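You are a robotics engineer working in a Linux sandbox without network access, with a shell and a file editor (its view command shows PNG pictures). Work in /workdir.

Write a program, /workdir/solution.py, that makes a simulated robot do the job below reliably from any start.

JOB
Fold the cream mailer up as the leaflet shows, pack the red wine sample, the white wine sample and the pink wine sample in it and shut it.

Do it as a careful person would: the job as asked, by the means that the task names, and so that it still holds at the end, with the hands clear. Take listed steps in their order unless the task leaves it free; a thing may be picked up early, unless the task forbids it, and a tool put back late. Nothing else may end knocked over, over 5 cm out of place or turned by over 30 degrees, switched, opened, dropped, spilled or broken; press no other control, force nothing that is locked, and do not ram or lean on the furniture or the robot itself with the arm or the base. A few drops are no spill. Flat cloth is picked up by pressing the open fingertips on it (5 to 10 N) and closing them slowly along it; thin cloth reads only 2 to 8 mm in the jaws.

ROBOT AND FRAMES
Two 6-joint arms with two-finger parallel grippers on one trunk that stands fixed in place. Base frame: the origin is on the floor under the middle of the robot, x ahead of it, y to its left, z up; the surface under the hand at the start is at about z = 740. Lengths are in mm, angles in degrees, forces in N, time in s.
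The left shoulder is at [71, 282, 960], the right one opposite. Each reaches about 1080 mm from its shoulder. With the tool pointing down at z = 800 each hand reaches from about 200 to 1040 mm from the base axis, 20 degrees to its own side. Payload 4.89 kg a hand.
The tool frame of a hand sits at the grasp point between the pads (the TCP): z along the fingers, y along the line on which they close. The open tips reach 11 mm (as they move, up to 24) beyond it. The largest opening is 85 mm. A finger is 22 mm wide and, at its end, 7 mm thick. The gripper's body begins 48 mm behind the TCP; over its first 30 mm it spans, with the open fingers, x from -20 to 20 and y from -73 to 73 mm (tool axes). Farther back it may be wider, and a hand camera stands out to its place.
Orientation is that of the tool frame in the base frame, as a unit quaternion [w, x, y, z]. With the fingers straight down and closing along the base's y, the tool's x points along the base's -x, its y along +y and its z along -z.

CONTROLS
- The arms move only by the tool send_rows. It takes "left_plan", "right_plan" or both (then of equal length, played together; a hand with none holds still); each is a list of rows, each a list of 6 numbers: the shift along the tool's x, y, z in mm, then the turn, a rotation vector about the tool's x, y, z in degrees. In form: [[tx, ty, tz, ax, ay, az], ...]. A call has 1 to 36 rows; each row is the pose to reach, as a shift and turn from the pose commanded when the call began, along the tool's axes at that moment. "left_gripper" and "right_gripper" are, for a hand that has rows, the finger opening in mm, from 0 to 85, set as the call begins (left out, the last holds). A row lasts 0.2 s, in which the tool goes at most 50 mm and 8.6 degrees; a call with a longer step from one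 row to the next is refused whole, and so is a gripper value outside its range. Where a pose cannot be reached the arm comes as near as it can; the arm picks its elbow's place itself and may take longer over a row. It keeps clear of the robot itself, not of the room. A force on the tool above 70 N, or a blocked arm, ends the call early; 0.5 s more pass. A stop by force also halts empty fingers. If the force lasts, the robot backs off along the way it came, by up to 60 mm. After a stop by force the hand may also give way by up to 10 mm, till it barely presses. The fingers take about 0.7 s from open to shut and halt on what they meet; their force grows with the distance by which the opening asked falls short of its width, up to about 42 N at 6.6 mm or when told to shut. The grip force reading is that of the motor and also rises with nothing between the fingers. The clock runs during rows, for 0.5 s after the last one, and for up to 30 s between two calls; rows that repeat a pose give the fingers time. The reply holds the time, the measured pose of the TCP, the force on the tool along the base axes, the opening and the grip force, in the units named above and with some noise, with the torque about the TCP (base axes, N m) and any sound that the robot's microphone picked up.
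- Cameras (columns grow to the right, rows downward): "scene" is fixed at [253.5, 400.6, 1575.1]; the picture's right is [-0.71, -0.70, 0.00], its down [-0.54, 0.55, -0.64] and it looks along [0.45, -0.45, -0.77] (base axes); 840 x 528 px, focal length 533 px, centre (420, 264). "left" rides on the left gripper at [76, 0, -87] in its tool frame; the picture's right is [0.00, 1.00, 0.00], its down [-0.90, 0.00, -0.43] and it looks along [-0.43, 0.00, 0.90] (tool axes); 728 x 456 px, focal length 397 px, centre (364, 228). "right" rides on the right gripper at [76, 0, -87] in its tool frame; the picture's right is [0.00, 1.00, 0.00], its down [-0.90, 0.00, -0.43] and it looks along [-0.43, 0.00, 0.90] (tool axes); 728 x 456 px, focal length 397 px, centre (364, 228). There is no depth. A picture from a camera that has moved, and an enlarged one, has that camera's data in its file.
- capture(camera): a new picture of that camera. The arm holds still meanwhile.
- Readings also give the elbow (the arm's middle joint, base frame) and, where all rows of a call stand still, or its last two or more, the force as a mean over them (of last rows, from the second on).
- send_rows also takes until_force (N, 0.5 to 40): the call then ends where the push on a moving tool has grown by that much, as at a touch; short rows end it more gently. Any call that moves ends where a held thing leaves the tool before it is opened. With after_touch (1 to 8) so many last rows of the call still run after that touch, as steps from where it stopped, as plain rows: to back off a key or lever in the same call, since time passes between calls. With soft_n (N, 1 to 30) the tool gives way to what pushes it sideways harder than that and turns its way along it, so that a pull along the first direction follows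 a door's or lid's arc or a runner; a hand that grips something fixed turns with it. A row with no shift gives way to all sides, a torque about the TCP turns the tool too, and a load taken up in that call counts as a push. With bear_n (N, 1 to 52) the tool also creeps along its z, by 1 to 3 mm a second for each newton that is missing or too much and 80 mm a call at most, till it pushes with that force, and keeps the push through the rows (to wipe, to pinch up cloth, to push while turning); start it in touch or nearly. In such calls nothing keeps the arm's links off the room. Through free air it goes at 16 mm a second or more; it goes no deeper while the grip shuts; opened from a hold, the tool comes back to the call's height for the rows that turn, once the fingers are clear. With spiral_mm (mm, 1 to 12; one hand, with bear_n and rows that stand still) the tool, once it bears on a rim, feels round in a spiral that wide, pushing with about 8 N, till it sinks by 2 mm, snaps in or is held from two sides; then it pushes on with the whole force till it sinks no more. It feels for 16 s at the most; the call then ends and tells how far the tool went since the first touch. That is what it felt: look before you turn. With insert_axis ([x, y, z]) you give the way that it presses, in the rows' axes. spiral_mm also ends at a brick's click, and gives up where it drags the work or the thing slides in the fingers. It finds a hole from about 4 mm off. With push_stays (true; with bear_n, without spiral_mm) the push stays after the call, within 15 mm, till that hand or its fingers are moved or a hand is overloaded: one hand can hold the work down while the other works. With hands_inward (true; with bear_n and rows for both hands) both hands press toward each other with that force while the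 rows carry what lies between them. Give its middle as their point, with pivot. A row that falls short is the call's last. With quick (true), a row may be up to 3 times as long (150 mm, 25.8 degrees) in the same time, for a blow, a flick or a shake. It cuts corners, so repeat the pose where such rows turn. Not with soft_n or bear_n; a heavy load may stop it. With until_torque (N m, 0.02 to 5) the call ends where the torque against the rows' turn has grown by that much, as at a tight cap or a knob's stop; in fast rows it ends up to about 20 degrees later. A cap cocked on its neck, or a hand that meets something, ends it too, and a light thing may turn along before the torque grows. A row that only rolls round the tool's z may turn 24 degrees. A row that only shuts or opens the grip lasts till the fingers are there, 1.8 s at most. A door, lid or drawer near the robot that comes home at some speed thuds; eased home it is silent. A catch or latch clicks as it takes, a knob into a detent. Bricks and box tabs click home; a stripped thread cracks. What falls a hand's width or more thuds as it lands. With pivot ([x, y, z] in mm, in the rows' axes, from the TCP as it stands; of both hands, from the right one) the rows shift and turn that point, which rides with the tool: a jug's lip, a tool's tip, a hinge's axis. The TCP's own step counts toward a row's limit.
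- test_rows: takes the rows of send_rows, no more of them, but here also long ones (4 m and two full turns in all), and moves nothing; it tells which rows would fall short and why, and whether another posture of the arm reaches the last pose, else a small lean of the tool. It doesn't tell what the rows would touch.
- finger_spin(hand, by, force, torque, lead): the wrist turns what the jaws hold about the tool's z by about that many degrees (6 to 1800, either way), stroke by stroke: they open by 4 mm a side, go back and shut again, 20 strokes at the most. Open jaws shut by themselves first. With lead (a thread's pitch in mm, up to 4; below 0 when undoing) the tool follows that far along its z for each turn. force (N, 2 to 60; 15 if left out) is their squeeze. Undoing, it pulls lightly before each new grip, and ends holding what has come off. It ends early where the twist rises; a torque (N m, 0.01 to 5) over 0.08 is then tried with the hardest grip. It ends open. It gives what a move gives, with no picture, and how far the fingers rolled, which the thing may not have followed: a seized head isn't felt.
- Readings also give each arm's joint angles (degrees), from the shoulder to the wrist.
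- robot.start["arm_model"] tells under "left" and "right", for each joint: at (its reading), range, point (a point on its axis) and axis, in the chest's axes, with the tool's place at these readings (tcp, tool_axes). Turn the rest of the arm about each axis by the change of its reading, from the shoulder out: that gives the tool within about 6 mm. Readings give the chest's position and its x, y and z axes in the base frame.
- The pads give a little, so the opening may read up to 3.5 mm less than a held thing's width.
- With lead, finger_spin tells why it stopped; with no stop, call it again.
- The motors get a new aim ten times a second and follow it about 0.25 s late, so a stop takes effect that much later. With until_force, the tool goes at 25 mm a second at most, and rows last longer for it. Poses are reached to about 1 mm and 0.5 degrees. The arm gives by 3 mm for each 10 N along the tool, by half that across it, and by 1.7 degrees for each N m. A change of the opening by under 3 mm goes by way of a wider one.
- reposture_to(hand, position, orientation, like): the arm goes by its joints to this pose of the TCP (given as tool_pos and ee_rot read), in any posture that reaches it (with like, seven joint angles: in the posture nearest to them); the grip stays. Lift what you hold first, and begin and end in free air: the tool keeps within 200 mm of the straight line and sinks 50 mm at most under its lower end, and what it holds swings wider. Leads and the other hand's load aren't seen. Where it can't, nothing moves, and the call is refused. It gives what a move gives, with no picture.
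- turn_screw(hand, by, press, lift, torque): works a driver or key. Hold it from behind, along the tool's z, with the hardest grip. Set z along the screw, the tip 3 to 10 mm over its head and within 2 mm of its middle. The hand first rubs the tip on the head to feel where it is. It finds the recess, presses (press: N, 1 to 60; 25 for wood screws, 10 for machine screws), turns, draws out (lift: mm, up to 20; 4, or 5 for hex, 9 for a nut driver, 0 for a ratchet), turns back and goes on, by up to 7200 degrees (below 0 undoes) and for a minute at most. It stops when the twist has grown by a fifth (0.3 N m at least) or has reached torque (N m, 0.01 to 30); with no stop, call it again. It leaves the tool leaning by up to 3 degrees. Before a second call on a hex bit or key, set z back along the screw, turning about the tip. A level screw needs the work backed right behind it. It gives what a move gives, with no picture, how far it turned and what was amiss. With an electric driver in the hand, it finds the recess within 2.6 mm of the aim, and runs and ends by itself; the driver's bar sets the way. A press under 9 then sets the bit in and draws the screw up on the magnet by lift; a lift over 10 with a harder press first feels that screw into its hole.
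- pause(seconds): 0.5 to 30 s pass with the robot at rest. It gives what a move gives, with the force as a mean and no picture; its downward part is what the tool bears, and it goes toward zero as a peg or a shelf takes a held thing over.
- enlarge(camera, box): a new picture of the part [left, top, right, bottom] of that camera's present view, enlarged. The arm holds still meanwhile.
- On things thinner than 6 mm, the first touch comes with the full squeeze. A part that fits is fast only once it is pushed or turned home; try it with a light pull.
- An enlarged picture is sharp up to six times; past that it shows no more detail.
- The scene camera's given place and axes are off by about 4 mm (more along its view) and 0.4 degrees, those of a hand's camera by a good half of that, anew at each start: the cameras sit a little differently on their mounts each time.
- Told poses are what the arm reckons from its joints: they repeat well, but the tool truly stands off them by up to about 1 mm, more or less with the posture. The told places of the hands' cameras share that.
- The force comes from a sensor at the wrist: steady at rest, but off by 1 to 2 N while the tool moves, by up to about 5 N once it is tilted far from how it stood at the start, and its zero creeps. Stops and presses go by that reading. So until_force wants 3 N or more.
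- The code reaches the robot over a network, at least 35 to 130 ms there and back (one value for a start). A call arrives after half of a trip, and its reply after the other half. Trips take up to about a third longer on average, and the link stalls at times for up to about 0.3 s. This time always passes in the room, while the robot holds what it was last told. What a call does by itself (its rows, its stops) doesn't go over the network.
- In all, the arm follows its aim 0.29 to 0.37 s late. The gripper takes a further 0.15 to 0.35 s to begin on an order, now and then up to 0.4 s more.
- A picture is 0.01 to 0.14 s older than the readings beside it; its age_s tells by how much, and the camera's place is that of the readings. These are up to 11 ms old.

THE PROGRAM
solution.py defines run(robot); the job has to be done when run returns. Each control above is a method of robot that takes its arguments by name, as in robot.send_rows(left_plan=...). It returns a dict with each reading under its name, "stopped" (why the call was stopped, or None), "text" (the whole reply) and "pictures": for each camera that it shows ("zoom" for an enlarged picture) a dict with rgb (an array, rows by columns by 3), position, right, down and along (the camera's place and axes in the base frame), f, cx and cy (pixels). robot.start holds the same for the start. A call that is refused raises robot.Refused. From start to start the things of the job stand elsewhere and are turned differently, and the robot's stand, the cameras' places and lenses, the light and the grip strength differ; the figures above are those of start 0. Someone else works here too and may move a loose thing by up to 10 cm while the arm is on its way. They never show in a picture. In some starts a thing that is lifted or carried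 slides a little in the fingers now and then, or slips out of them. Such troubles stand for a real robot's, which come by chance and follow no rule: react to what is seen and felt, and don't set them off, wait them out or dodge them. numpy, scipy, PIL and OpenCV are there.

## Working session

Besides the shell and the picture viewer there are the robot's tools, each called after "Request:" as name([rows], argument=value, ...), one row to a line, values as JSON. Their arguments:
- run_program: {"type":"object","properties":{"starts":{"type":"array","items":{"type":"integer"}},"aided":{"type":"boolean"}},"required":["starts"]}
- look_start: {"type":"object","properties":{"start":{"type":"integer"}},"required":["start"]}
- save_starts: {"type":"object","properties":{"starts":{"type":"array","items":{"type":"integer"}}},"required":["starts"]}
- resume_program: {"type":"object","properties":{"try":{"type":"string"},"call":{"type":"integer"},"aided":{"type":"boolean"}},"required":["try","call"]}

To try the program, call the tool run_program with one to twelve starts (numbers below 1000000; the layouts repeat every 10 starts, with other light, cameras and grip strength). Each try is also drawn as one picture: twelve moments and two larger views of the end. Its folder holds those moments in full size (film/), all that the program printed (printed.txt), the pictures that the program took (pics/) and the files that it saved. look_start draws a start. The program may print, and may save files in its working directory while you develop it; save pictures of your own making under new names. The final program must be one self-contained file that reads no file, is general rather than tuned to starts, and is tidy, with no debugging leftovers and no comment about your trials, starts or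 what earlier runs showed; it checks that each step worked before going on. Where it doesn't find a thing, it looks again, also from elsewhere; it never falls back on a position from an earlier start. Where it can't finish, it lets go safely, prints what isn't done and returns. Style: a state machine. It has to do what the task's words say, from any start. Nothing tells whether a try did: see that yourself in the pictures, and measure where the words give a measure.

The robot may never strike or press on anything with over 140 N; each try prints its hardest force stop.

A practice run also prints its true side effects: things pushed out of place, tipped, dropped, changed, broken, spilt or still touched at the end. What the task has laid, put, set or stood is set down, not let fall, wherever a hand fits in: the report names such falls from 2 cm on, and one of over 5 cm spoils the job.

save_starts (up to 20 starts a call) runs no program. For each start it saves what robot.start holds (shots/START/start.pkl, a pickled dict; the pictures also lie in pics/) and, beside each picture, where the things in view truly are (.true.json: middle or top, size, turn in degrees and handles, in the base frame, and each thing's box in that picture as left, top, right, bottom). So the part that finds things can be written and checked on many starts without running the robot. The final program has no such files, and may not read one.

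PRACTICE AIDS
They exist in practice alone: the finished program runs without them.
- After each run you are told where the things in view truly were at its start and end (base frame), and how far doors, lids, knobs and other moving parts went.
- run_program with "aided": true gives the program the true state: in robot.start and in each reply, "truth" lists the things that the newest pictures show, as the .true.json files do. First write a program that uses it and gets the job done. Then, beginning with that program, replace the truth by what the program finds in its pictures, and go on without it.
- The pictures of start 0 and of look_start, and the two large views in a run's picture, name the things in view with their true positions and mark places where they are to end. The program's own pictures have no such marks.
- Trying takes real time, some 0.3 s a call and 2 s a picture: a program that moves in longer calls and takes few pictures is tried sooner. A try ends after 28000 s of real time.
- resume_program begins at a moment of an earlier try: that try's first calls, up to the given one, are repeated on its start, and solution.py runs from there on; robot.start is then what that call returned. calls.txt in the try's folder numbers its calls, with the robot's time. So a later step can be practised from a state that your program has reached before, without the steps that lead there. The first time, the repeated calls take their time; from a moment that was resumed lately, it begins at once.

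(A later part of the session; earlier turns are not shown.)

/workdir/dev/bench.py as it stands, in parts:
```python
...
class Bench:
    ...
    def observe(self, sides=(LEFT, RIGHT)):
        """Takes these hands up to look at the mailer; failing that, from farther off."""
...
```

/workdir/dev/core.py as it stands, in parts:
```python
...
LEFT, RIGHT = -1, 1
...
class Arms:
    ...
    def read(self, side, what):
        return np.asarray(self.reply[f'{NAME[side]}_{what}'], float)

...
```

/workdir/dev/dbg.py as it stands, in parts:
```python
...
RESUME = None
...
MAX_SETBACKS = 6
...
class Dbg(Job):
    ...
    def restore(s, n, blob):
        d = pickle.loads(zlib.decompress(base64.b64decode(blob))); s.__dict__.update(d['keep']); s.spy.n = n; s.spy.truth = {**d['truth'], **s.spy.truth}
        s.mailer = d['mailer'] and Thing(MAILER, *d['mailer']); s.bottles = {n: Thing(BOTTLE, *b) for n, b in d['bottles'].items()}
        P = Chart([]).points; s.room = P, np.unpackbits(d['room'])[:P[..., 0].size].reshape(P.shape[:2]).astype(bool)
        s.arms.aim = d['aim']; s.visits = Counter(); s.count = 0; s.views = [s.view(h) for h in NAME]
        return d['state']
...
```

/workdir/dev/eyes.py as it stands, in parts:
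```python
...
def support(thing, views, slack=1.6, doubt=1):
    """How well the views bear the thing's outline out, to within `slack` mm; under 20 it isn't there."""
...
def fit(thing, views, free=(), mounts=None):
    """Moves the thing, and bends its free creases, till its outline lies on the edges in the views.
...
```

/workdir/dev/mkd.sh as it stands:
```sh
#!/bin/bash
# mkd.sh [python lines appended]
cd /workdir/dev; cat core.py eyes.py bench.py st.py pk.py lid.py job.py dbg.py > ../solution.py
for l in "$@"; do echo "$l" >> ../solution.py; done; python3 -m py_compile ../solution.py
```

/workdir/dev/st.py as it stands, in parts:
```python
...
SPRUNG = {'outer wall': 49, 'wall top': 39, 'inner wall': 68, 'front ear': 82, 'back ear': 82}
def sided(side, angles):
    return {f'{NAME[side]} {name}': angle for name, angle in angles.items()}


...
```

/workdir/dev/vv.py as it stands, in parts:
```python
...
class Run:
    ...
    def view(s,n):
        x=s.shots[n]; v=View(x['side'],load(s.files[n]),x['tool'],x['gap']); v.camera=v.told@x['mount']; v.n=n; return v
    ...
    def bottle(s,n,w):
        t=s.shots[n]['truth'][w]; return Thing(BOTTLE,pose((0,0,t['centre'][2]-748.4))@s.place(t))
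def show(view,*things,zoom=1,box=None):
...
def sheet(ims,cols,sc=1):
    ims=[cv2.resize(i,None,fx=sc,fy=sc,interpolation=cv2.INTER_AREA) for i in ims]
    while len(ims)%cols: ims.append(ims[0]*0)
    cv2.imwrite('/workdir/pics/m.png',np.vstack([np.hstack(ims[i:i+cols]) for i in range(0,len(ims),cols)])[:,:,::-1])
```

```bash
cd /workdir/dev; time python3 eb.py "box pick ov" $(cd ../runs; ls -d 045* 036*) > /tmp/eb.txt 2>&1; wc -l /tmp/eb.txt; python3 - <<'E'
import re
n=0
for l in open('/tmp/eb.txt'):
    bad='MISS' in l or 'EXTRA' in l or 'Error' in l
    for m in re.finditer(r'\[\s*(\S+)\s+(\S+?)\s*\](-?\d+)',l):
        if max(abs(float(m[1])),abs(float(m[2])))>5 or abs(int(m[3]))>6: bad=True
    if bad: print(l.rstrip())
E
```

```text
253 /tmp/eb.txt
036/11 pick 13 1.1s red[-2.9  2. ]-1 s32 white[-1.6  0.5]-0 s31 EXTRA white
036/11 pick 196 1.7s red[-1.4  1.2]-0 s39 white[-2.6  0.4]-2 s32 EXTRA white
036/11 pick 198 1.7s red[-5.4  1.5]-1 s26
036/11 pick 225 1.5s white[-2.7  0.8]-0 s29 red[-0.5  1.7]-1 s37 EXTRA white
036/11 pick 254 1.0s white[-1.7  0.7]-0 s30 red[-3.3  2.2]-1 s33 EXTRA white
036/11 pick 256 0.9s red[-5.6  3. ]-2 s21
036/11 pick 283 1.0s white[-2.1  0.6]-1 s30 red[-3.7  1.3]-0 s31 EXTRA white
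036/11 pick 285 1.0s red[-5.5  1.7]-0 s27
036/11 pick 312 1.0s white[-2.  1.]-0 s30 red[-3.2  1.7]-0 s33 EXTRA white
036/11 pick 314 1.4s red[-5.3  1.8]-1 s24
036/11 pick 341 1.2s white[-1.8  0.9]-0 s32 red[-4.1  1.5]-1 s32 EXTRA white
036/11 pick 343 0.8s red[-5.6  1.9]-1 s26
036/12 pick 27 1.3s red[-1.3 -2.3]0 s32 white[-0.2 -0.6]2 s33 EXTRA white
036/14 box 318 0.4s  MISS red MISS white MISS pink
036/14 box 321 0.4s  MISS red MISS white MISS pink
036/14 box 335 0.4s  MISS red MISS white MISS pink
036/14 box 338 0.3s  MISS red MISS white MISS pink
036/14 box 352 0.3s  MISS red MISS white MISS pink
036/14 box 355 0.3s  MISS red MISS white MISS pink
036/14 box 369 0.3s  MISS red MISS white MISS pink
036/14 box 372 0.3s  MISS red MISS white MISS pink
036/14 box 386 0.3s  MISS red MISS white MISS pink
036/14 box 389 0.3s  MISS red MISS white MISS pink
036/14 box 403 0.3s  MISS red MISS white MISS pink
036/14 pick 27 1.0s red[3.  4.9]0 s28 white[-2.  -0.2]-1 s20 EXTRA white
036/14 pick 196 0.9s white[-1.5  1. ]0 s25 red[5.4 2. ]-0 s29 EXTRA white
036/18 box 367 0.3s  MISS red MISS white MISS pink
036/18 pick 27 1.1s white[0.8 0.8]-1 s41 red[-0.2  1.3]1 s25 EXTRA red
045/21 box 337 0.3s  MISS red MISS white MISS pink
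045/21 box 340 0.3s  MISS red MISS white MISS pink
045/21 box 354 0.5s  MISS red MISS white MISS pink
045/21 box 357 0.5s  MISS red MISS white MISS pink
045/21 box 371 0.3s  MISS red MISS white MISS pink
045/21 box 374 0.3s  MISS red MISS white MISS pink
045/21 box 388 0.4s  MISS red MISS white MISS pink
045/21 pick 13 1.0s red[1.  1.3]-1 s33 white[0.3 0.5]0 s31 EXTRA white
045/22 box 375 0.3s  MISS red MISS white MISS pink
045/22 box 378 0.5s  MISS red MISS white MISS pink
045/22 box 392 0.5s  MISS red MISS white MISS pink
045/22 pick 27 1.0s red[-0.9 -2. ]-0 s32 white[-0.2 -0.8]1 s35 EXTRA white
045/22 pick 29 0.6s  MISS red
045/22 pick 47 1.6s white[-0.  -0.9]1 s34 red[-0.1 -0.1]-0 s38 EXTRA white
045/22 pick 252 1.0s white[-0.9  1. ]0 s18 red[0.3 0.8]-0 s39 EXTRA white
045/24 box 338 0.3s  MISS red MISS white MISS pink
045/24 box 341 0.3s  MISS red MISS white MISS pink
045/24 box 355 0.3s  MISS red MISS white MISS pink
045/24 pick 215 1.0s white[-0.7 -1.1]0 s29 red[ 4.9 -1.6]-0 s31 EXTRA white
045/26 box 306 0.3s  MISS red MISS white MISS pink
045/26 box 309 0.3s  MISS red MISS white MISS pink
045/26 box 323 0.5s  MISS red MISS white MISS pink
045/26 pick 183 1.2s red[-1.  -0.4]0 s30 white[ 0.8 -1. ]-1 s19 EXTRA white
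045/27 box 367 0.3s  MISS red MISS white MISS pink
045/27 box 370 0.3s  MISS red MISS white MISS pink
045/27 box 384 0.3s  MISS red MISS white MISS pink
045/27 pick 186 0.9s red[-0.5 -1.5]0 s39 white[ 0.3 -1. ]-0 s23 EXTRA white
045/27 pick 210 0.9s red[-0.8 -1.3]0 s38 white[18.4  2.9]-179 s23 EXTRA white
045/27 pick 234 1.1s red[-0.3 -0.1]0 s39 white[ 0.5 -1.4]-1 s22 EXTRA white
045/28 box 328 0.4s  MISS red MISS white MISS pink
045/28 box 331 0.3s  MISS red MISS white MISS pink
045/28 box 345 0.4s  MISS red MISS white MISS pink
045/28 pick 27 1.0s white[0.5 0.7]-0 s41 red[-0.7  1.1]1 s29 EXTRA red
045/28 ov 2 2.8s red[ 1.1 -2.2]-1 s75 pink[-5.1 -5.6]-0 s32 white[ 1.7 -1.7]-1 s84
real	2m27.449s
user	4m20.171s
sys	0m4.584s
```

```bash
cd /workdir/dev; cat > t.py <<'E'
exec(open('/workdir/dev/vv.py').read())
R=Run('045_start22')
for n in (27,29): print(n,R.shots[n]['truth']['red']['centre'],R.shots[n]['truth']['red']['yaw'],R.shots[n]['tool'][:3,3])
v=R.view(29); t=R.bottle(29,'red'); print(support(t,[v]),support(fit(t,[v]),[v]))
sheet([show(R.view(n),R.bottle(n,'red')) for n in (27,29)],2,0.9)
E
python3 t.py
```

```text
27 [732.0, 491.0, 748.0] 166.0 [733.5 493.9 866.4]
29 [787.0, 478.0, 748.0] 173.0 [731.7 492.1 794.6]
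-11 -17
```

View /workdir/pics/m.png

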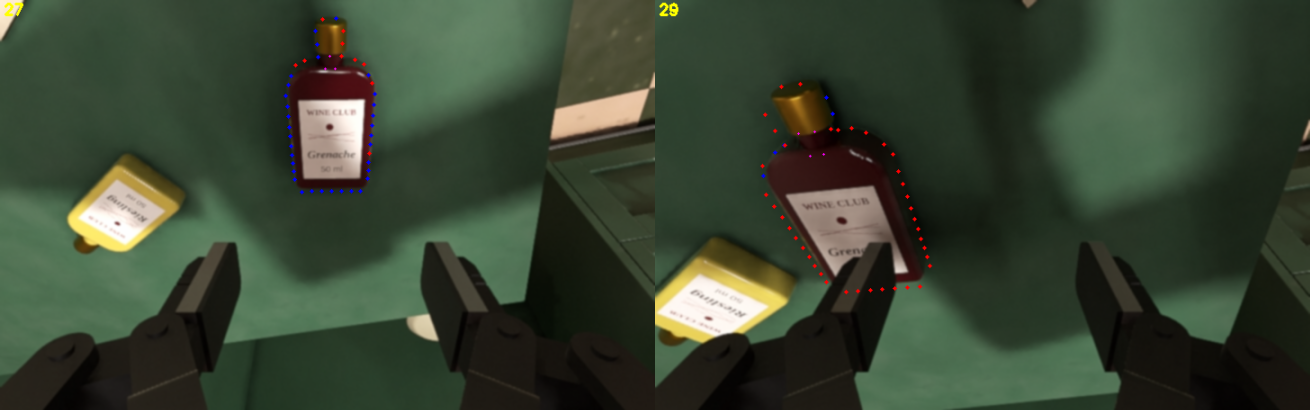

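```bash
cd /workdir/dev; cat > x10.py <<'E'
STOP_AT = 'fetch_bottle'; MAX_SETBACKS = 1
def run(robot):
    job = Dbg(robot); job.restore(*RESUME)
    job.expected = sided(LEFT, SPRUNG); job.observe()
    try: job.run('roll_inner_walls')
    except Quit: pass
E
./mkd.sh "$(cat r210.txt)" "$(cat x10.py)"
```

```text
(no output)
```

Request:
resume_program(try="036_start16", call=210, aided=true)

```text
start 16: the program ran to its end; ended at 624 s after 167 calls; force stops 0; side effects: club box right side is still touched; club box right inner is still touched; club box left side is still touched; club box left inner is still touched; picture: runs/047_start16/film.png
truly, at the start (base frame, mm): cream mailer middle [754.0, 69.0, 741.0], turned -52.0 degrees; red wine sample middle [709.0, 401.0, 748.0], turned -114.0 degrees; cream mailer inside top [757.0, 72.0, 743.0], turned -52.0 degrees; white wine sample middle [888.0, 410.0, 748.0], turned -69.0 degrees; pink wine sample middle [749.0, -397.0, 748.0], turned 177.0 degrees; cream mailer left inner wall middle [626.0, 232.0, 741.0], turned to 0.0 degrees (shut 90.0, open 0.0); cream mailer left wall top middle [647.0, 204.0, 741.0], turned to -0.0 degrees (shut 90.0, open 0.0); cream mailer left front ear middle [605.0, 113.0, 741.0], turned to -0.0 degrees (shut 90.0, open 0.0); cream mailer left outer wall middle [670.0, 176.0, 741.0], turned to -0.0 degrees (shut 90.0, open 0.0); cream mailer front wall middle [683.0, 13.0, 741.0], turned to 0.0 degrees (shut 90.0, open 0.0); cream mailer right front ear middle [761.0, -85.0, 741.0], turned to -0.0 degrees (shut 90.0, open 0.0); cream mailer left back ear middle [746.0, 224.0, 741.0], turned to 0.0 degrees (shut 90.0, open 0.0); cream mailer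 right outer wall middle [838.0, -38.0, 741.0], turned to -0.0 degrees (shut 90.0, open 0.0); cream mailer right wall top middle [860.0, -66.0, 741.0], turned to 0.0 degrees (shut 90.0, open 0.0); cream mailer right inner wall middle [882.0, -94.0, 741.0], turned to 0.0 degrees (shut 90.0, open 0.0); cream mailer left lid wing middle [824.0, 272.0, 741.0], turned to 0.0 degrees (shut 90.0, open 0.0)
truly, at the end (base frame, mm): cream mailer middle [692.0, 22.0, 742.0], turned -90.0 degrees; red wine sample middle [709.0, 401.0, 748.0], turned -114.0 degrees; cream mailer inside top [696.0, 22.0, 743.0], turned -90.0 degrees; white wine sample middle [888.0, 410.0, 748.0], turned -69.0 degrees; cream mailer right outer wall middle [691.0, -81.0, 774.0], turned to 90.2 degrees (shut 90.0, open 0.0); cream mailer right inner wall middle [691.0, -75.0, 775.0], turned to 91.4 degrees (shut 90.0, open 0.0); cream mailer left outer wall middle [693.0, 125.0, 774.0], turned to 90.3 degrees (shut 90.0, open 0.0); cream mailer left inner wall middle [693.0, 119.0, 778.0], turned to 116.8 degrees (shut 90.0, open 0.0); cream mailer right wall top middle [691.0, -78.0, 807.0], turned to 89.1 degrees (shut 90.0, open 0.0); cream mailer left back ear middle [728.0, 122.0, 775.0], turned to 89.8 degrees (shut 90.0, open 0.0); cream mailer right back ear middle [727.0, -78.0, 775.0], turned to 89.7 degrees (shut 90.0, open 0.0); cream mailer left wall top middle [693.0, 122.0, 808.0], turned to 62.9 degrees (shut 90.0, open 0.0); cream mailer right front ear middle [656.0, -78.0, 775.0], turned to 89.7 degrees (shut 90.0, open 0.0); cream mailer left front ear middle [658.0, 122.0, 775.0], turned to 89.8 degrees (shut 90.0, open 0.0); cream mailer right lid wing middle [761.0, -95.0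, 864.0], turned to 0.1 degrees (shut 90.0, open 0.0); cream mailer left lid wing middle [763.0, 137.0, 863.0], turned to 0.1 degrees (shut 90.0, open 0.0)
truly, parts that move: cream mailer left inner wall turns from 90 (shut) to 0 (open) degrees: 0 at the start, 0 to 120.7 on the way, 116.8 at the end; cream mailer left wall top turns from 90 (shut) to 0 (open) degrees: -0 at the start, -0 to 69.1 on the way, 62.9 at the end; cream mailer left front ear turns from 90 (shut) to 0 (open) degrees: -0 at the start, -0 to 90.1 on the way, 89.8 at the end; cream mailer left outer wall turns from 90 (shut) to 0 (open) degrees: -0 at the start, -0 to 90.4 on the way, 90.3 at the end; cream mailer front wall turns from 90 (shut) to 0 (open) degrees: 0 at the start, 0 to 85.2 on the way, 84.6 at the end; cream mailer right front ear turns from 90 (shut) to 0 (open) degrees: -0 at the start, -0 to 90 on the way, 89.7 at the end; cream mailer left back ear turns from 90 (shut) to 0 (open) degrees: 0 at the start, 0 to 90 on the way, 89.8 at the end; cream mailer right outer wall turns from 90 (shut) to 0 (open) degrees: -0 at the start, -0 to 90.4 on the way, 90.2 at the end
#289 t=507 !! SETBACK the left inner wall does not click into its slots []
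roll_inner_walls: the left inner wall does not click into its slots
#376 t=624 !! SETBACK the left inner wall does not click into its slots []
```

```bash
cd /workdir/dev; ls; wc -l core.py eyes.py bench.py st.py pk.py lid.py job.py dbg.py; cat mk.sh mkd.sh; ls /workdir /workdir/runs 2>/dev/null | tail -40
```

```text
bench.py
col.py
core.py
dbg.py
e1.py
e2.py
e3.py
eb.py
ed.py
ev.py
eyes.py
job.py
job_old.py
last.sh
lib0.py
lid.py
mk.sh
mkd.sh
mock.py
mocklog.pkl
model.py
mont.py
old
ov.py
pk.py
pk_old.py
r210.txt
r300.txt
rect.py
res.py
sm.py
st.py
t.py
tr.py
v1.py
v2.py
vv.py
x1.py
x10.py
x2.py
x3.py
x4.py
x5.py
x6.py
x7.py
x8.py
x9.py
  177 core.py
  327 eyes.py
  121 bench.py
  310 st.py
  166 pk.py
  106 lid.py
  224 job.py
  113 dbg.py
 1544 total
#!/bin/bash
cd /workdir/dev; cat "$@" > ../solution.py; python3 -m py_compile ../solution.py
#!/bin/bash
# mkd.sh [python lines appended]
cd /workdir/dev; cat core.py eyes.py bench.py st.py pk.py lid.py job.py dbg.py > ../solution.py
for l in "$@"; do echo "$l" >> ../solution.py; done; python3 -m py_compile ../solution.py
021_start3
022_start3
023_start3
024_start3
025_start3
026_start3
027_start3
028_start3
029_start0
029_start3
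029_start5
029_start9
030_start9
031_start9
032_start9
033_start9
034_start9
035_start9
036_start11
036_start12
036_start14
036_start16
036_start17
036_start18
037_start16
038_start16
039_start16
040_start12
041_start16
042_start16
043_start16
044_start16
045_start21
045_start22
045_start24
045_start26
045_start27
045_start28
046_start21
047_start16
```

```bash
cd /workdir/dev; cat core.py
```

```text
import re
from collections import Counter

import cv2
import numpy as np
from scipy import ndimage
from scipy.optimize import least_squares
from scipy.spatial import KDTree
from scipy.spatial.transform import Rotation

X, Y, Z = np.eye(3)
LEFT, RIGHT = -1, 1
NAME = {LEFT: 'left', RIGHT: 'right'}
TABLE = 740.0
inv = np.linalg.inv


def vec(*a):
    return np.array(a, float)


def unit(v):
    v = np.asarray(v, float)
    return v / np.linalg.norm(v)


def sind(a):
    return np.sin(np.radians(a))


def cosd(a):
    return np.cos(np.radians(a))


def turn(axis, degrees):
    return Rotation.from_rotvec(unit(axis) * np.radians(degrees)).as_matrix()


def pose(position, rotation=np.eye(3)):
    matrix = np.eye(4)
    matrix[:3, :3], matrix[:3, 3] = rotation, position
    return matrix


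def apply(matrix, points):
    return np.asarray(points, float) @ matrix[:3, :3].T + matrix[:3, 3]


def axes(z, x):
    """Tool axes with the fingers along z and the camera as nearly toward x as can be."""
    z = unit(z)
    x = unit(np.asarray(x, float) - z * np.dot(x, z))
    return np.c_[x, np.cross(z, x), z]


def tip_length(gap):
    """How far the fingertips stand beyond the TCP at this opening."""
    return np.sqrt(57.5 ** 2 - (gap / 2 - 5.5) ** 2) - 33.0


def blend(a, b, share, tip=vec(0, 0, 20)):
    """A pose between a and b, such that the point `tip` keeps to a straight line."""
    step = Rotation.from_matrix(a[:3, :3].T @ b[:3, :3]).as_rotvec() * share
    rotation = a[:3, :3] @ Rotation.from_rotvec(step).as_matrix()
    return pose(apply(a, tip) * (1 - share) + apply(b, tip) * share - rotation @ tip, rotation)


def apart(a, b):
    """Distance (mm) and angle (degrees) between two poses."""
    return (np.linalg.norm(a[:3, 3] - b[:3, 3]),
            np.degrees(Rotation.from_matrix(a[:3, :3].T @ b[:3, :3]).magnitude()))


def heading_of(matrix):
    return np.degrees(np.arctan2(matrix[1, 0], matrix[0, 0]))


class Setback(Exception):
    """A step did not come out as it should."""


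def require(condition, trouble):
    if not condition:
        raise Setback(trouble)


# ---------------------------------------------------------------- the arms

class Arms:
    """Plays lists of tool poses (base frame) on one or both arms."""

    def __init__(self, robot):
        self.robot = robot
        self.reply = robot.start
        self.carrying = None
        self.pressing = set()
        self.clicks = 0
        self.aim = {side: self.measured(side) for side in NAME}

    def read(self, side, what):
        return np.asarray(self.reply[f'{NAME[side]}_{what}'], float)

    def gap(self, side):
        return min(float(self.read(side, 'finger_gap')), 85)

    def measured(self, side):
        w, x, y, z = self.read(side, 'ee_rot')
        return pose(self.read(side, 'tool_pos'), Rotation.from_quat([x, y, z, w]).as_matrix())

    def steps(self, paths, speed):
        """Cuts the paths into rows of at most `speed` mm; waypoints are passed together."""
        now = {side: self.aim[side] for side in paths}
        rows = {side: [] for side in paths}
        for i in range(max(map(len, paths.values()))):
            goal = {side: path[min(i, len(path) - 1)] for side, path in paths.items()}
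            gaps = np.array([apart(now[side], goal[side]) for side in paths])
            count = max(1, int(np.ceil((gaps / (speed, 8.0)).max() - 1e-6)))
            for side in paths:
                rows[side] += [blend(now[side], goal[side], (k + 1) / count) for k in range(count)]
            now = goal
        return rows

    def plan(self, side, poses):
        moves = [inv(self.aim[side]) @ p for p in poses]
        return {NAME[side] + '_plan': [np.r_[m[:3, 3], Rotation.from_matrix(m[:3, :3]).as_rotvec(degrees=True)].tolist()
                                       for m in moves]}

    def reaches(self, side, path):
        return 'every row is in reach' in self.robot.test_rows(**self.plan(side, path))['text']

    def send(self, **call):
        self.reply = self.robot.send_rows(**call)
        self.clicks += self.reply['text'].count('click')

    def play(self, paths, grips=None, speed=42, rest=0, strict=True, **options):
        """Runs the paths, and stands still for `rest` rows. Tells whether they ended early in a way that is allowed:
        at a touch that was asked for or, unless strict, at the end of the arm's reach."""
        rows = {side: r + r[-1:] * rest for side, r in self.steps(paths, speed).items()}
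        while any(rows.values()):
            call = {NAME[side] + '_gripper': float(gap) for side, gap in (grips or {}).items()}
            for side in rows:
                call.update(self.plan(side, rows[side][:36]))
            self.send(**call, **options)
            grips, stop, text = None, self.reply['stopped'] or '', self.reply['text']
            meant = {side: rows.get(side, [self.aim[side]]) for side in NAME if side in rows or side not in self.pressing}
            for side in meant if stop else rows:
                exact = not stop and 'out of reach' not in text and 'bear_n' not in options
                self.aim[side] = meant[side][:36][-1] if exact else self.measured(side)
            if 'left the tool' in stop and not self.carrying:
                # Fingers that spring back from a press read as a lost hold: go on from there.
                row = int(re.search(r'in row (\d+)', text).group(1))
                rows = self.steps({side: r[min(row, len(r) - 1):] for side, r in meant.items()}, speed)
            elif 'as was asked' in stop or 'out of reach' in text and not strict:
                return True
            else:
                require(not stop, f'a move was stopped: {stop}')
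                require('out of reach' not in text, 'a pose was out of reach')
                rows = {side: r[36:] for side, r in rows.items()}
        return False

    def move(self, side, path, grip=None, **options):
        return self.play({side: path}, None if grip is None else {side: grip}, **options)

    def shifted(self, side, shift):
        return pose(shift) @ self.aim[side]

    def press(self, side, force):
        """Bears straight down with this force, and keeps it up till the hand is moved again."""
        down = (self.aim[side][:3, :3].T @ -Z).tolist()
        self.pressing.add(side)
        self.move(side, [self.aim[side]] * 8, bear_n=force, insert_axis=down, push_stays=True)

    def unpress(self, side, lift=20):
        """Lifts a pressing hand clear. Its commanded pose lay deeper than the measured one, so that is read anew."""
        self.pressing.discard(side)
        self.move(side, [self.shifted(side, lift * Z)], speed=10)
        self.aim[side] = self.measured(side)
```

```bash
cd /workdir/dev; cat st.py
```

```text
# ---------------------------------------------------------------- bringing the blank to the table's edge

OVERHANG = 28.0                                     # from the table's edge to the middle of the floor
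MIDDLE = vec(0, 50, 0)                              # of the flat blank
TRAILING_EDGES = ((88.5, 258, -1, 0), (205, -55, 0, 1), (-205, 55, 0, -1), (-155, -86, 1, 0), (149, 192, -1, 0), (115, -121, 0, 1))


class Placing(Bench):
    def sliding(self, side, points):
        """How many of these points an upright fingertip can follow at table height, without running into the table's edge."""
        beyond = points[:, 0] - self.edge
        near = np.hypot(points[:, 0] - 60, points[:, 1] + side * 420) < 905
        climbing = np.r_[abs(beyond[0]) < 20, (np.diff(beyond) > 0) & (beyond[1:] > -20) & (beyond[:-1] < 15)]
        return int(np.cumprod(near & ~climbing).sum())

    def feel_table(self, side, low):
        """Lowers a fingertip to the table; gives the height at which it slides with a light push."""
        a = self.arms
        if low[0, 3] < self.edge:
            a.move(side, [low])
            return -5
        a.move(side, [low], speed=2, until_force=3)
        return a.measured(side)[2, 3] - tip_length(0) - TABLE - 0.5

    def route(self, goal):
        return [blend(self.box, goal, share, MIDDLE) for share in np.linspace(0, 1, 9)]

    def swept(self, goal):
        """Points that the blank's rim may pass on its way, turned first or on the way."""
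        turned = pose(apply(self.box, MIDDLE), goal[:3, :3]) @ pose(-MIDDLE)
        legs = [(self.box, goal)] if self.can_pull(goal) else [(self.box, goal), (self.box, turned), (turned, goal)]
        return np.vstack([Thing(MAILER, blend(*leg, share, MIDDLE)).rim() for leg in legs for share in np.linspace(0, 1, 20)])

    def can_pull(self, goal):
        nooks = np.array([[apply(p, (side * 165, 70, 0)) for side in NAME] for p in self.route(goal)])
        forward = np.einsum('psk,pk->ps', nooks[:-1] - nooks[1:], [p[:3, 1] for p in self.route(goal)[1:]])
        return forward.min() > -0.1 and all(self.sliding(s, nooks[:, i]) == len(nooks) for i, s in enumerate(NAME))

    def pull_blank(self, goal):
        """Pulls the flat blank to the goal with a fingertip in the nook behind each side wall."""
        a = self.arms

        def finger(side, blank, room, height):
            return blank @ pose([side * (162 + room), 71 + room, height + tip_length(0)], axes(-Z, -Y))
        a.play({s: [finger(s, self.box, 7, 60)] for s in NAME}, {LEFT: 0, RIGHT: 0}, rest=1)
        self.confirm(LEFT, RIGHT)
        a.play({s: [finger(s, self.box, 7, 6)] for s in NAME}, speed=25)
        level = {s: self.feel_table(s, finger(s, self.box, 7, -5)) for s in NAME}
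        a.play({s: [finger(s, p, 0.7, level[s]) for p in self.route(goal)] for s in NAME}, speed=16, rest=1)
        a.play({s: [finger(s, goal, 6, 3), finger(s, goal, 6, 130)] for s in NAME})
        self.mailer = Thing(MAILER, goal)

    def turn_blank(self, degrees):
        """Pins the blank's middle with one hand and pushes an edge round it with the other."""
        a = self.arms
        sense = np.sign(degrees)
        spun = [self.box @ pose(MIDDLE) @ pose((0, 0, 0), turn(Z, t)) @ pose(-MIDDLE)
                for t in np.linspace(0, degrees, int(abs(degrees) / 4) + 2)]

        def stroke(side, point, way):
            tips = np.array([apply(p, point - 15 * way) for p in spun])
            aside = np.cumprod(side * (apply(self.box, MIDDLE) - tips)[:, 1] > 100).sum()
            return spun[:min(aside, self.sliding(side, tips))]
        edges = [(vec(sense * u, v, 0), vec(sense * du, dv, 0)) for u, v, du, dv in TRAILING_EDGES]
        side, point, way = max(((s, *e) for s in NAME for e in edges), key=lambda c: len(stroke(*c)))
        poses = stroke(side, point, way)
        require(len(poses) > 1, 'no edge of the blank can be pushed round')
        x = max((X, -X, Y, -Y), key=lambda d: -(poses[len(poses) // 2][:3, :3] @ d)[0])
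        half = 11 if abs(x @ way) > 0.5 else 7
        finger = lambda blank, room, height: blank @ pose(point - way * (half + room) + (height + tip_length(0)) * Z, axes(-Z, x))
        slant = vec(0, -side * 0.4, -1)
        pin = lambda height: pose(apply(self.box, MIDDLE) + (height + 4) * Z - tip_length(0) * unit(slant), axes(slant, -X))
        a.play({side: [finger(self.box, 10, 60)], -side: [pin(60)]}, {LEFT: 0, RIGHT: 0}, rest=1)
        self.confirm(LEFT, RIGHT)
        a.play({side: [finger(self.box, 10, 6)], -side: [pin(7)]}, speed=25)
        a.press(-side, 14)
        level = self.feel_table(side, finger(self.box, 10, -5))
        a.move(side, [finger(p, 0, level) for p in poses], speed=18, rest=1)
        a.unpress(-side)
        a.play({side: [finger(poses[-1], 8, 4), finger(poses[-1], 8, 130)], -side: [pin(15), pin(130)]})
        self.mailer = Thing(MAILER, poses[-1])

    def overhangs(self):
        """Whether a finger can get under the front of both side walls, while the floor's middle is well on the table."""
        corners = apply(self.box, [(-208, 0, 0), (0, 0, 0), (208, 0, 0)])[:, 0] - self.edge
        return corners.max() < 40 and corners[1] > 21 and abs(heading_of(self.box) + 90) < 5

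    def shove(self, goal):
        """Pushes the mailer straight to or from the table's edge by the rims of its flat side walls."""
        a = self.arms
        way = 1 if goal[0, 3] > self.box[0, 3] else -1

        def finger(side, blank, room, height):
            return blank @ pose([side * 215, -way * (62 + room), height + tip_length(0)], axes(-Z, side * X))
        a.play({s: [finger(s, self.box, 8, 130), finger(s, self.box, 8, 6)] for s in NAME}, {LEFT: 0, RIGHT: 0})
        level = {s: self.feel_table(s, finger(s, self.box, 8, -5)) for s in NAME}
        a.play({s: [finger(s, p, 0, level[s]) for p in self.route(goal)] for s in NAME}, speed=10, rest=1)
        a.play({s: [finger(s, goal, 6, 3), finger(s, goal, 6, 130)] for s in NAME})
        self.mailer = Thing(MAILER, goal, self.mailer.angles)


# ---------------------------------------------------------------- folding the box

ROLLED = {'outer wall': 90, 'wall top': 83, 'inner wall': 97, 'front ear': 90, 'back ear': 90}
SPRUNG = {'outer wall': 49, 'wall top': 39, 'inner wall': 68, 'front ear': 82, 'back ear': 82}


def sided(side, angles):
    return {f'{NAME[side]} {name}': angle for name, angle in angles.items()}


def swing(angle, radius):
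    """Where the outer face of a panel is, `radius` from its crease: (outward, up)."""
    return vec(radius * cosd(angle) + SKIN * sind(angle), SKIN + radius * sind(angle) - SKIN * cosd(angle))


class Folding(Bench):
    def hold_floor(self, side, lengthwise=False):
        if lengthwise:
            gap, hold = 50, lambda h: self.at(side, vec(30, 19, h), -Z, -Y, 50)
        else:
            gap, hold = 32, lambda h: self.at(side, vec(42, 0, h), tilted(72, 90), X, 32, (11, 0))
        self.arms.move(side, [hold(130)], grip=gap, rest=1)
        self.confirm(-side)
        self.arms.move(side, [hold(8)])
        self.arms.press(side, 26)

    def let_go(self, side):
        a = self.arms
        a.unpress(side)
        a.move(side, [a.shifted(side, 140 * Z)])

    def under_front(self, u, out, up, elevation=35, heading=12, angle=0):
        return self.touch(LEFT, vec(u, -out, up), vec(0, sind(angle), cosd(angle)), tilted(elevation, heading), -Z)

    def off_front(self, u, up):
        return self.under_front(u, 136, up, 42, 25)

    def loosen_back(self):
        a = self.arms
        hold = lambda h: self.at(RIGHT, vec(15, 84, h), -Z, -Y, 80)
        lift = lambda angle: self.under_front(35, *(swing(angle, 165) - (HALF_WIDTH, 0)), angle=angle)
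        a.play({RIGHT: [hold(120), hold(8)],
                LEFT: [self.under_front(80, 145, 60, 55, 20), self.off_front(35, -18)]}, {LEFT: 0, RIGHT: 80})
        a.press(RIGHT, 26)
        a.move(LEFT, [lift(-7)] + [lift(t) for t in range(0, 61, 5)], speed=18)
        a.move(LEFT, [lift(t) for t in range(50, 9, -10)] + [self.off_front(35, 20)])

    def behind_lid(self, angle, radius=130, u=122, elevation=None, heading=None):
        """The right fingertip on the outside of the back wall or lid, when these stand at this angle."""
        out, up = swing(angle, radius)
        roll = min(angle, 90)
        way = tilted(elevation or 25 + max(0, angle - 50) / 3, heading or 90 + max(0, angle - 40) / 3)
        return self.touch(RIGHT, vec(u, HALF_WIDTH + out, up), vec(0, -sind(angle), cosd(angle)), way,
                          vec(0, -sind(roll), cosd(roll)))

    def back_wall(self):
        a, push = self.arms, self.behind_lid
        hold = lambda v, h: self.at(LEFT, vec(5, v, h), tilted(38, 0), -Z, 70, (11, 0))
        low = lambda t, u=80: push(t, 55, u, 42 + max(0, t - 100) / 4, 105 - max(0, t - 100) / 3)
        aside = self.at(RIGHT, vec(200, 130, 160), tilted(50, 80), -Y)
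        a.unpress(RIGHT)
        a.play({RIGHT: [a.shifted(RIGHT, 130 * Z), aside],
                LEFT: [self.under_front(20, 140, 110), hold(-8, 70)]}, {LEFT: 70})
        a.move(LEFT, [hold(-8, 8)], speed=15)
        a.press(LEFT, 30)
        a.move(RIGHT, [push(30, u=200), push(10, u=175), push(10)], grip=0, speed=30)
        a.move(RIGHT, [push(t) for t in range(20, 101, 10)] + [push(100, 130, 80, 42, 110), low(98)], speed=20)
        a.move(RIGHT, [low(t) for t in (106, 114, 122, 130, 136, 140)], speed=12, rest=1)
        a.move(RIGHT, [low(t) for t in (120, 100, 80, 65)] + [low(65, 200), aside], speed=25)
        a.unpress(LEFT)
        a.move(LEFT, [hold(-40, 60), self.under_front(100, 110, 150, 55, 20)])

    def before_front(self, angle):
        out, up = swing(angle, 51)
        share = max(0, angle - 40) / 100
        return self.under_front(60, HALF_WIDTH + out, up, 35 + 17 * share, 12 + 18 * share, angle)

    def front_wall(self):
        a, push = self.arms, self.before_front
        self.hold_floor(RIGHT, lengthwise=True)
        a.move(LEFT, [self.under_front(120, 145, 90, 55, 20), self.off_front(60, -18)])
        a.move(LEFT, [push(t) for t in [-18, *range(0, 141, 10), 142]], speed=15, rest=1)
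        a.move(LEFT, [push(t) for t in (120, 100, 80, 60)] + [self.under_front(140, 100, 110, 55, 50)])
        self.let_go(RIGHT)

    def ears(self, side):
        a = self.arms
        self.hold_floor(-side)
        for end in (-1, 1):
            def push(angle, radius=43, rise=0):
                out, inward = swing(angle, radius) - (0, SKIN)
                lean, height = 68, np.interp(angle, (0, 90), (33, 21))
                v = HALF_WIDTH + height * cosd(lean) - inward * sind(lean)
                up = SKIN + height * sind(lean) + inward * cosd(lean)
                normal = vec(-sind(angle), -end * cosd(angle), 0)
                heading = 90 + end * np.interp(angle, (0, 60, 150), (12, 0, -18))
                return self.touch(side, vec(100 + out, end * v, up + rise), normal, tilted(35, heading), -Y)
            start = [push(-20, 110, 60), push(-20, 100), push(-20)]
            a.move(side, start, grip=0)
            a.move(side, [push(t) for t in range(0, 161, 10)], speed=10, rest=1)
            a.move(side, [push(t) for t in (130, 100, 70)] + [push(50, 60), self.at(side, vec(200, 0, 90), tilted(35, 90), -Y)])
        self.let_go(-side)

    def outer_wall(self, side):
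        a = self.arms

        def push(angle, v=min(-40, self.edge - apply(self.box, (side * 208, 0, 0))[0] - 9)):
            out, up = swing(angle, 105)
            return self.touch(side, vec(HALF_LENGTH + out, v, up), vec(-sind(angle), 0, cosd(angle)), tilted(35, 15), -Z)
        self.hold_floor(-side)
        a.move(side, [self.at(side, vec(215, -85, 70), tilted(55, 20), -Y), push(-9, -75), push(-9)], grip=0)
        a.move(side, [push(t) for t in range(0, 97, 8)], speed=15, rest=1)
        a.move(side, [push(t) for t in (80, 60, 40, 30)] + [push(30, -80), self.at(side, vec(260, -90, 150), tilted(55, 20), -Y)])
        self.let_go(-side)

    def stand_walls(self, side):
        """Bears on the top edges of two ears and draws them together: that stands the front and back walls upright."""
        a = self.arms
        over = lambda height, gap: self.at(side, vec(np.interp(gap, (18, 78), (98, 105)), 0, height), -Z, X, gap)
        a.move(side, [over(140, 78)], grip=78, rest=1)
        self.confirm(-side)
        a.move(side, [over(76, 78)])
        a.move(side, [over(66, 78)], speed=4)
        borne = 0
        for gap, height in ((66, 63), (54, 60), (42, 57), (30, 53), (18, 49.5)):
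            a.move(side, [over(height, gap)], grip=gap, rest=2)
            borne = max(borne, a.read(side, 'force')[2])
        require(borne > 3, 'the ears were not felt under the fingers')

    def inner_finger(self, side, u, up, elevation=90, gap=52):
        """The pose in which the inner finger's pad edge is at (u, up)."""
        return self.at(side, vec(u, 0, up), tilted(elevation, 90), -Y, gap, (0, gap / 2))

    def roll_wall(self, side):
        """Stands a side wall up and rolls its inner half over the ears, down into the box."""
        a = self.arms
        finger = lambda *place: self.inner_finger(side, *place)

        def rising(angle):
            out, up = swing(angle, 115) + 7 * vec(sind(angle), -cosd(angle))
            return finger(HALF_LENGTH + out, up, 35)

        def over(angle):
            radius = 46
            return finger(HALF_LENGTH - radius * sind(angle) + 9 * cosd(angle),
                          WALL + SKIN + radius * cosd(angle) + 2 * sind(angle), 35 + 55 * angle / 90)

        def cupping(angle, elevation):
            out, up = swing(angle, 55) + 52 * vec(-sind(elevation), cosd(elevation))
            return finger(HALF_LENGTH + 3 + out, up, elevation)
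        if self.angle('inner wall', side) < 30:
            start, path = rising(31), [rising(t) for t in range(36, 91, 9)] + [over(t) for t in range(0, 91, 10)]
        else:
            start, path = finger(165, 75, 35), [cupping(t, 35) for t in range(42, 91, 12)] + [cupping(90, e) for e in range(46, 91, 11)]
        self.expected = sided(side, SPRUNG)
        a.move(side, [finger(275, 130, 35), finger(255, 75, 35), start], grip=52)
        a.move(side, path, speed=12)
        a.move(side, [finger(57, 55), finger(57, 28)], speed=6)

    def lock_wall(self, side):
        """Pinches the inner wall against the outer one and bears down, till its tabs click into their slots. Keeps hold."""
        a = self.arms
        pinch = lambda height: self.inner_finger(side, 94.5, height, 90, 10)
        clicks = a.clicks
        for _ in range(5):
            for gap, u, up in ((44, 60, 21), (36, 68, 16), (28, 75, 14), (18, 84, 14)):
                a.move(side, [self.inner_finger(side, u, up, 90, gap)], grip=gap, rest=2)
            a.move(side, [pinch(14)], grip=0, rest=2)
            for height in (4, 0, -4):
                if a.clicks == clicks and a.gap(side) < 13:
                    a.move(side, [pinch(height)], speed=2, rest=2)
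            if a.clicks > clicks:
                a.move(side, [pinch(8)], grip=0, speed=3)
                self.mailer, self.expected = self.mailer.changed(angles={**sided(side, ROLLED), 'front wall': 85, 'back wall': 85}), {}
                return
        raise Setback(f'the {NAME[side]} inner wall does not click into its slots')

    def over_wall(self, side, height, gap=0):
        return self.at(side, vec(100 if gap else 98, 0, height), -Z, -Y, gap)

    def grasp_wall(self, side):
        a = self.arms
        a.move(side, [self.over_wall(side, 150, 30)], grip=30, rest=1)
        self.confirm(-side)
        a.move(side, [self.over_wall(side, 80, 30)])
        require(not a.move(side, [self.over_wall(side, 10, 30)], until_force=8), 'the fingers met something beside the wall')
        a.move(side, [a.aim[side]], grip=0)
        require(6 < a.gap(side) < 13, f'the {NAME[side]} wall is not in the fingers')

    def carry_box(self, goal):
        a = self.arms
        move = goal @ inv(self.box)
        a.play({s: [a.shifted(s, 4 * Z), pose(4 * Z) @ move @ a.aim[s], move @ a.aim[s]] for s in NAME}, speed=20, rest=1)
        self.mailer = Thing(MAILER, goal, self.mailer.angles)

    def seat_walls(self):
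        """Lets go of the side walls and presses their tops down, till the tabs are home."""
        a = self.arms
        top = lambda height, gap=0: {s: [self.over_wall(s, height, gap)] for s in NAME}
        if a.gap(LEFT) > 5:
            a.play(top(10, 30), {s: 30 for s in NAME}, rest=3)
        a.play(top(85, 30))
        a.play(top(72), {s: 0 for s in NAME}, rest=3)
        a.play(top(55), speed=2, rest=2)
        require(min(a.read(s, 'force')[2] for s in NAME) > 12, 'the side walls were not felt under the fingers')
        a.play(top(72), speed=6)
        a.play(top(150))
```

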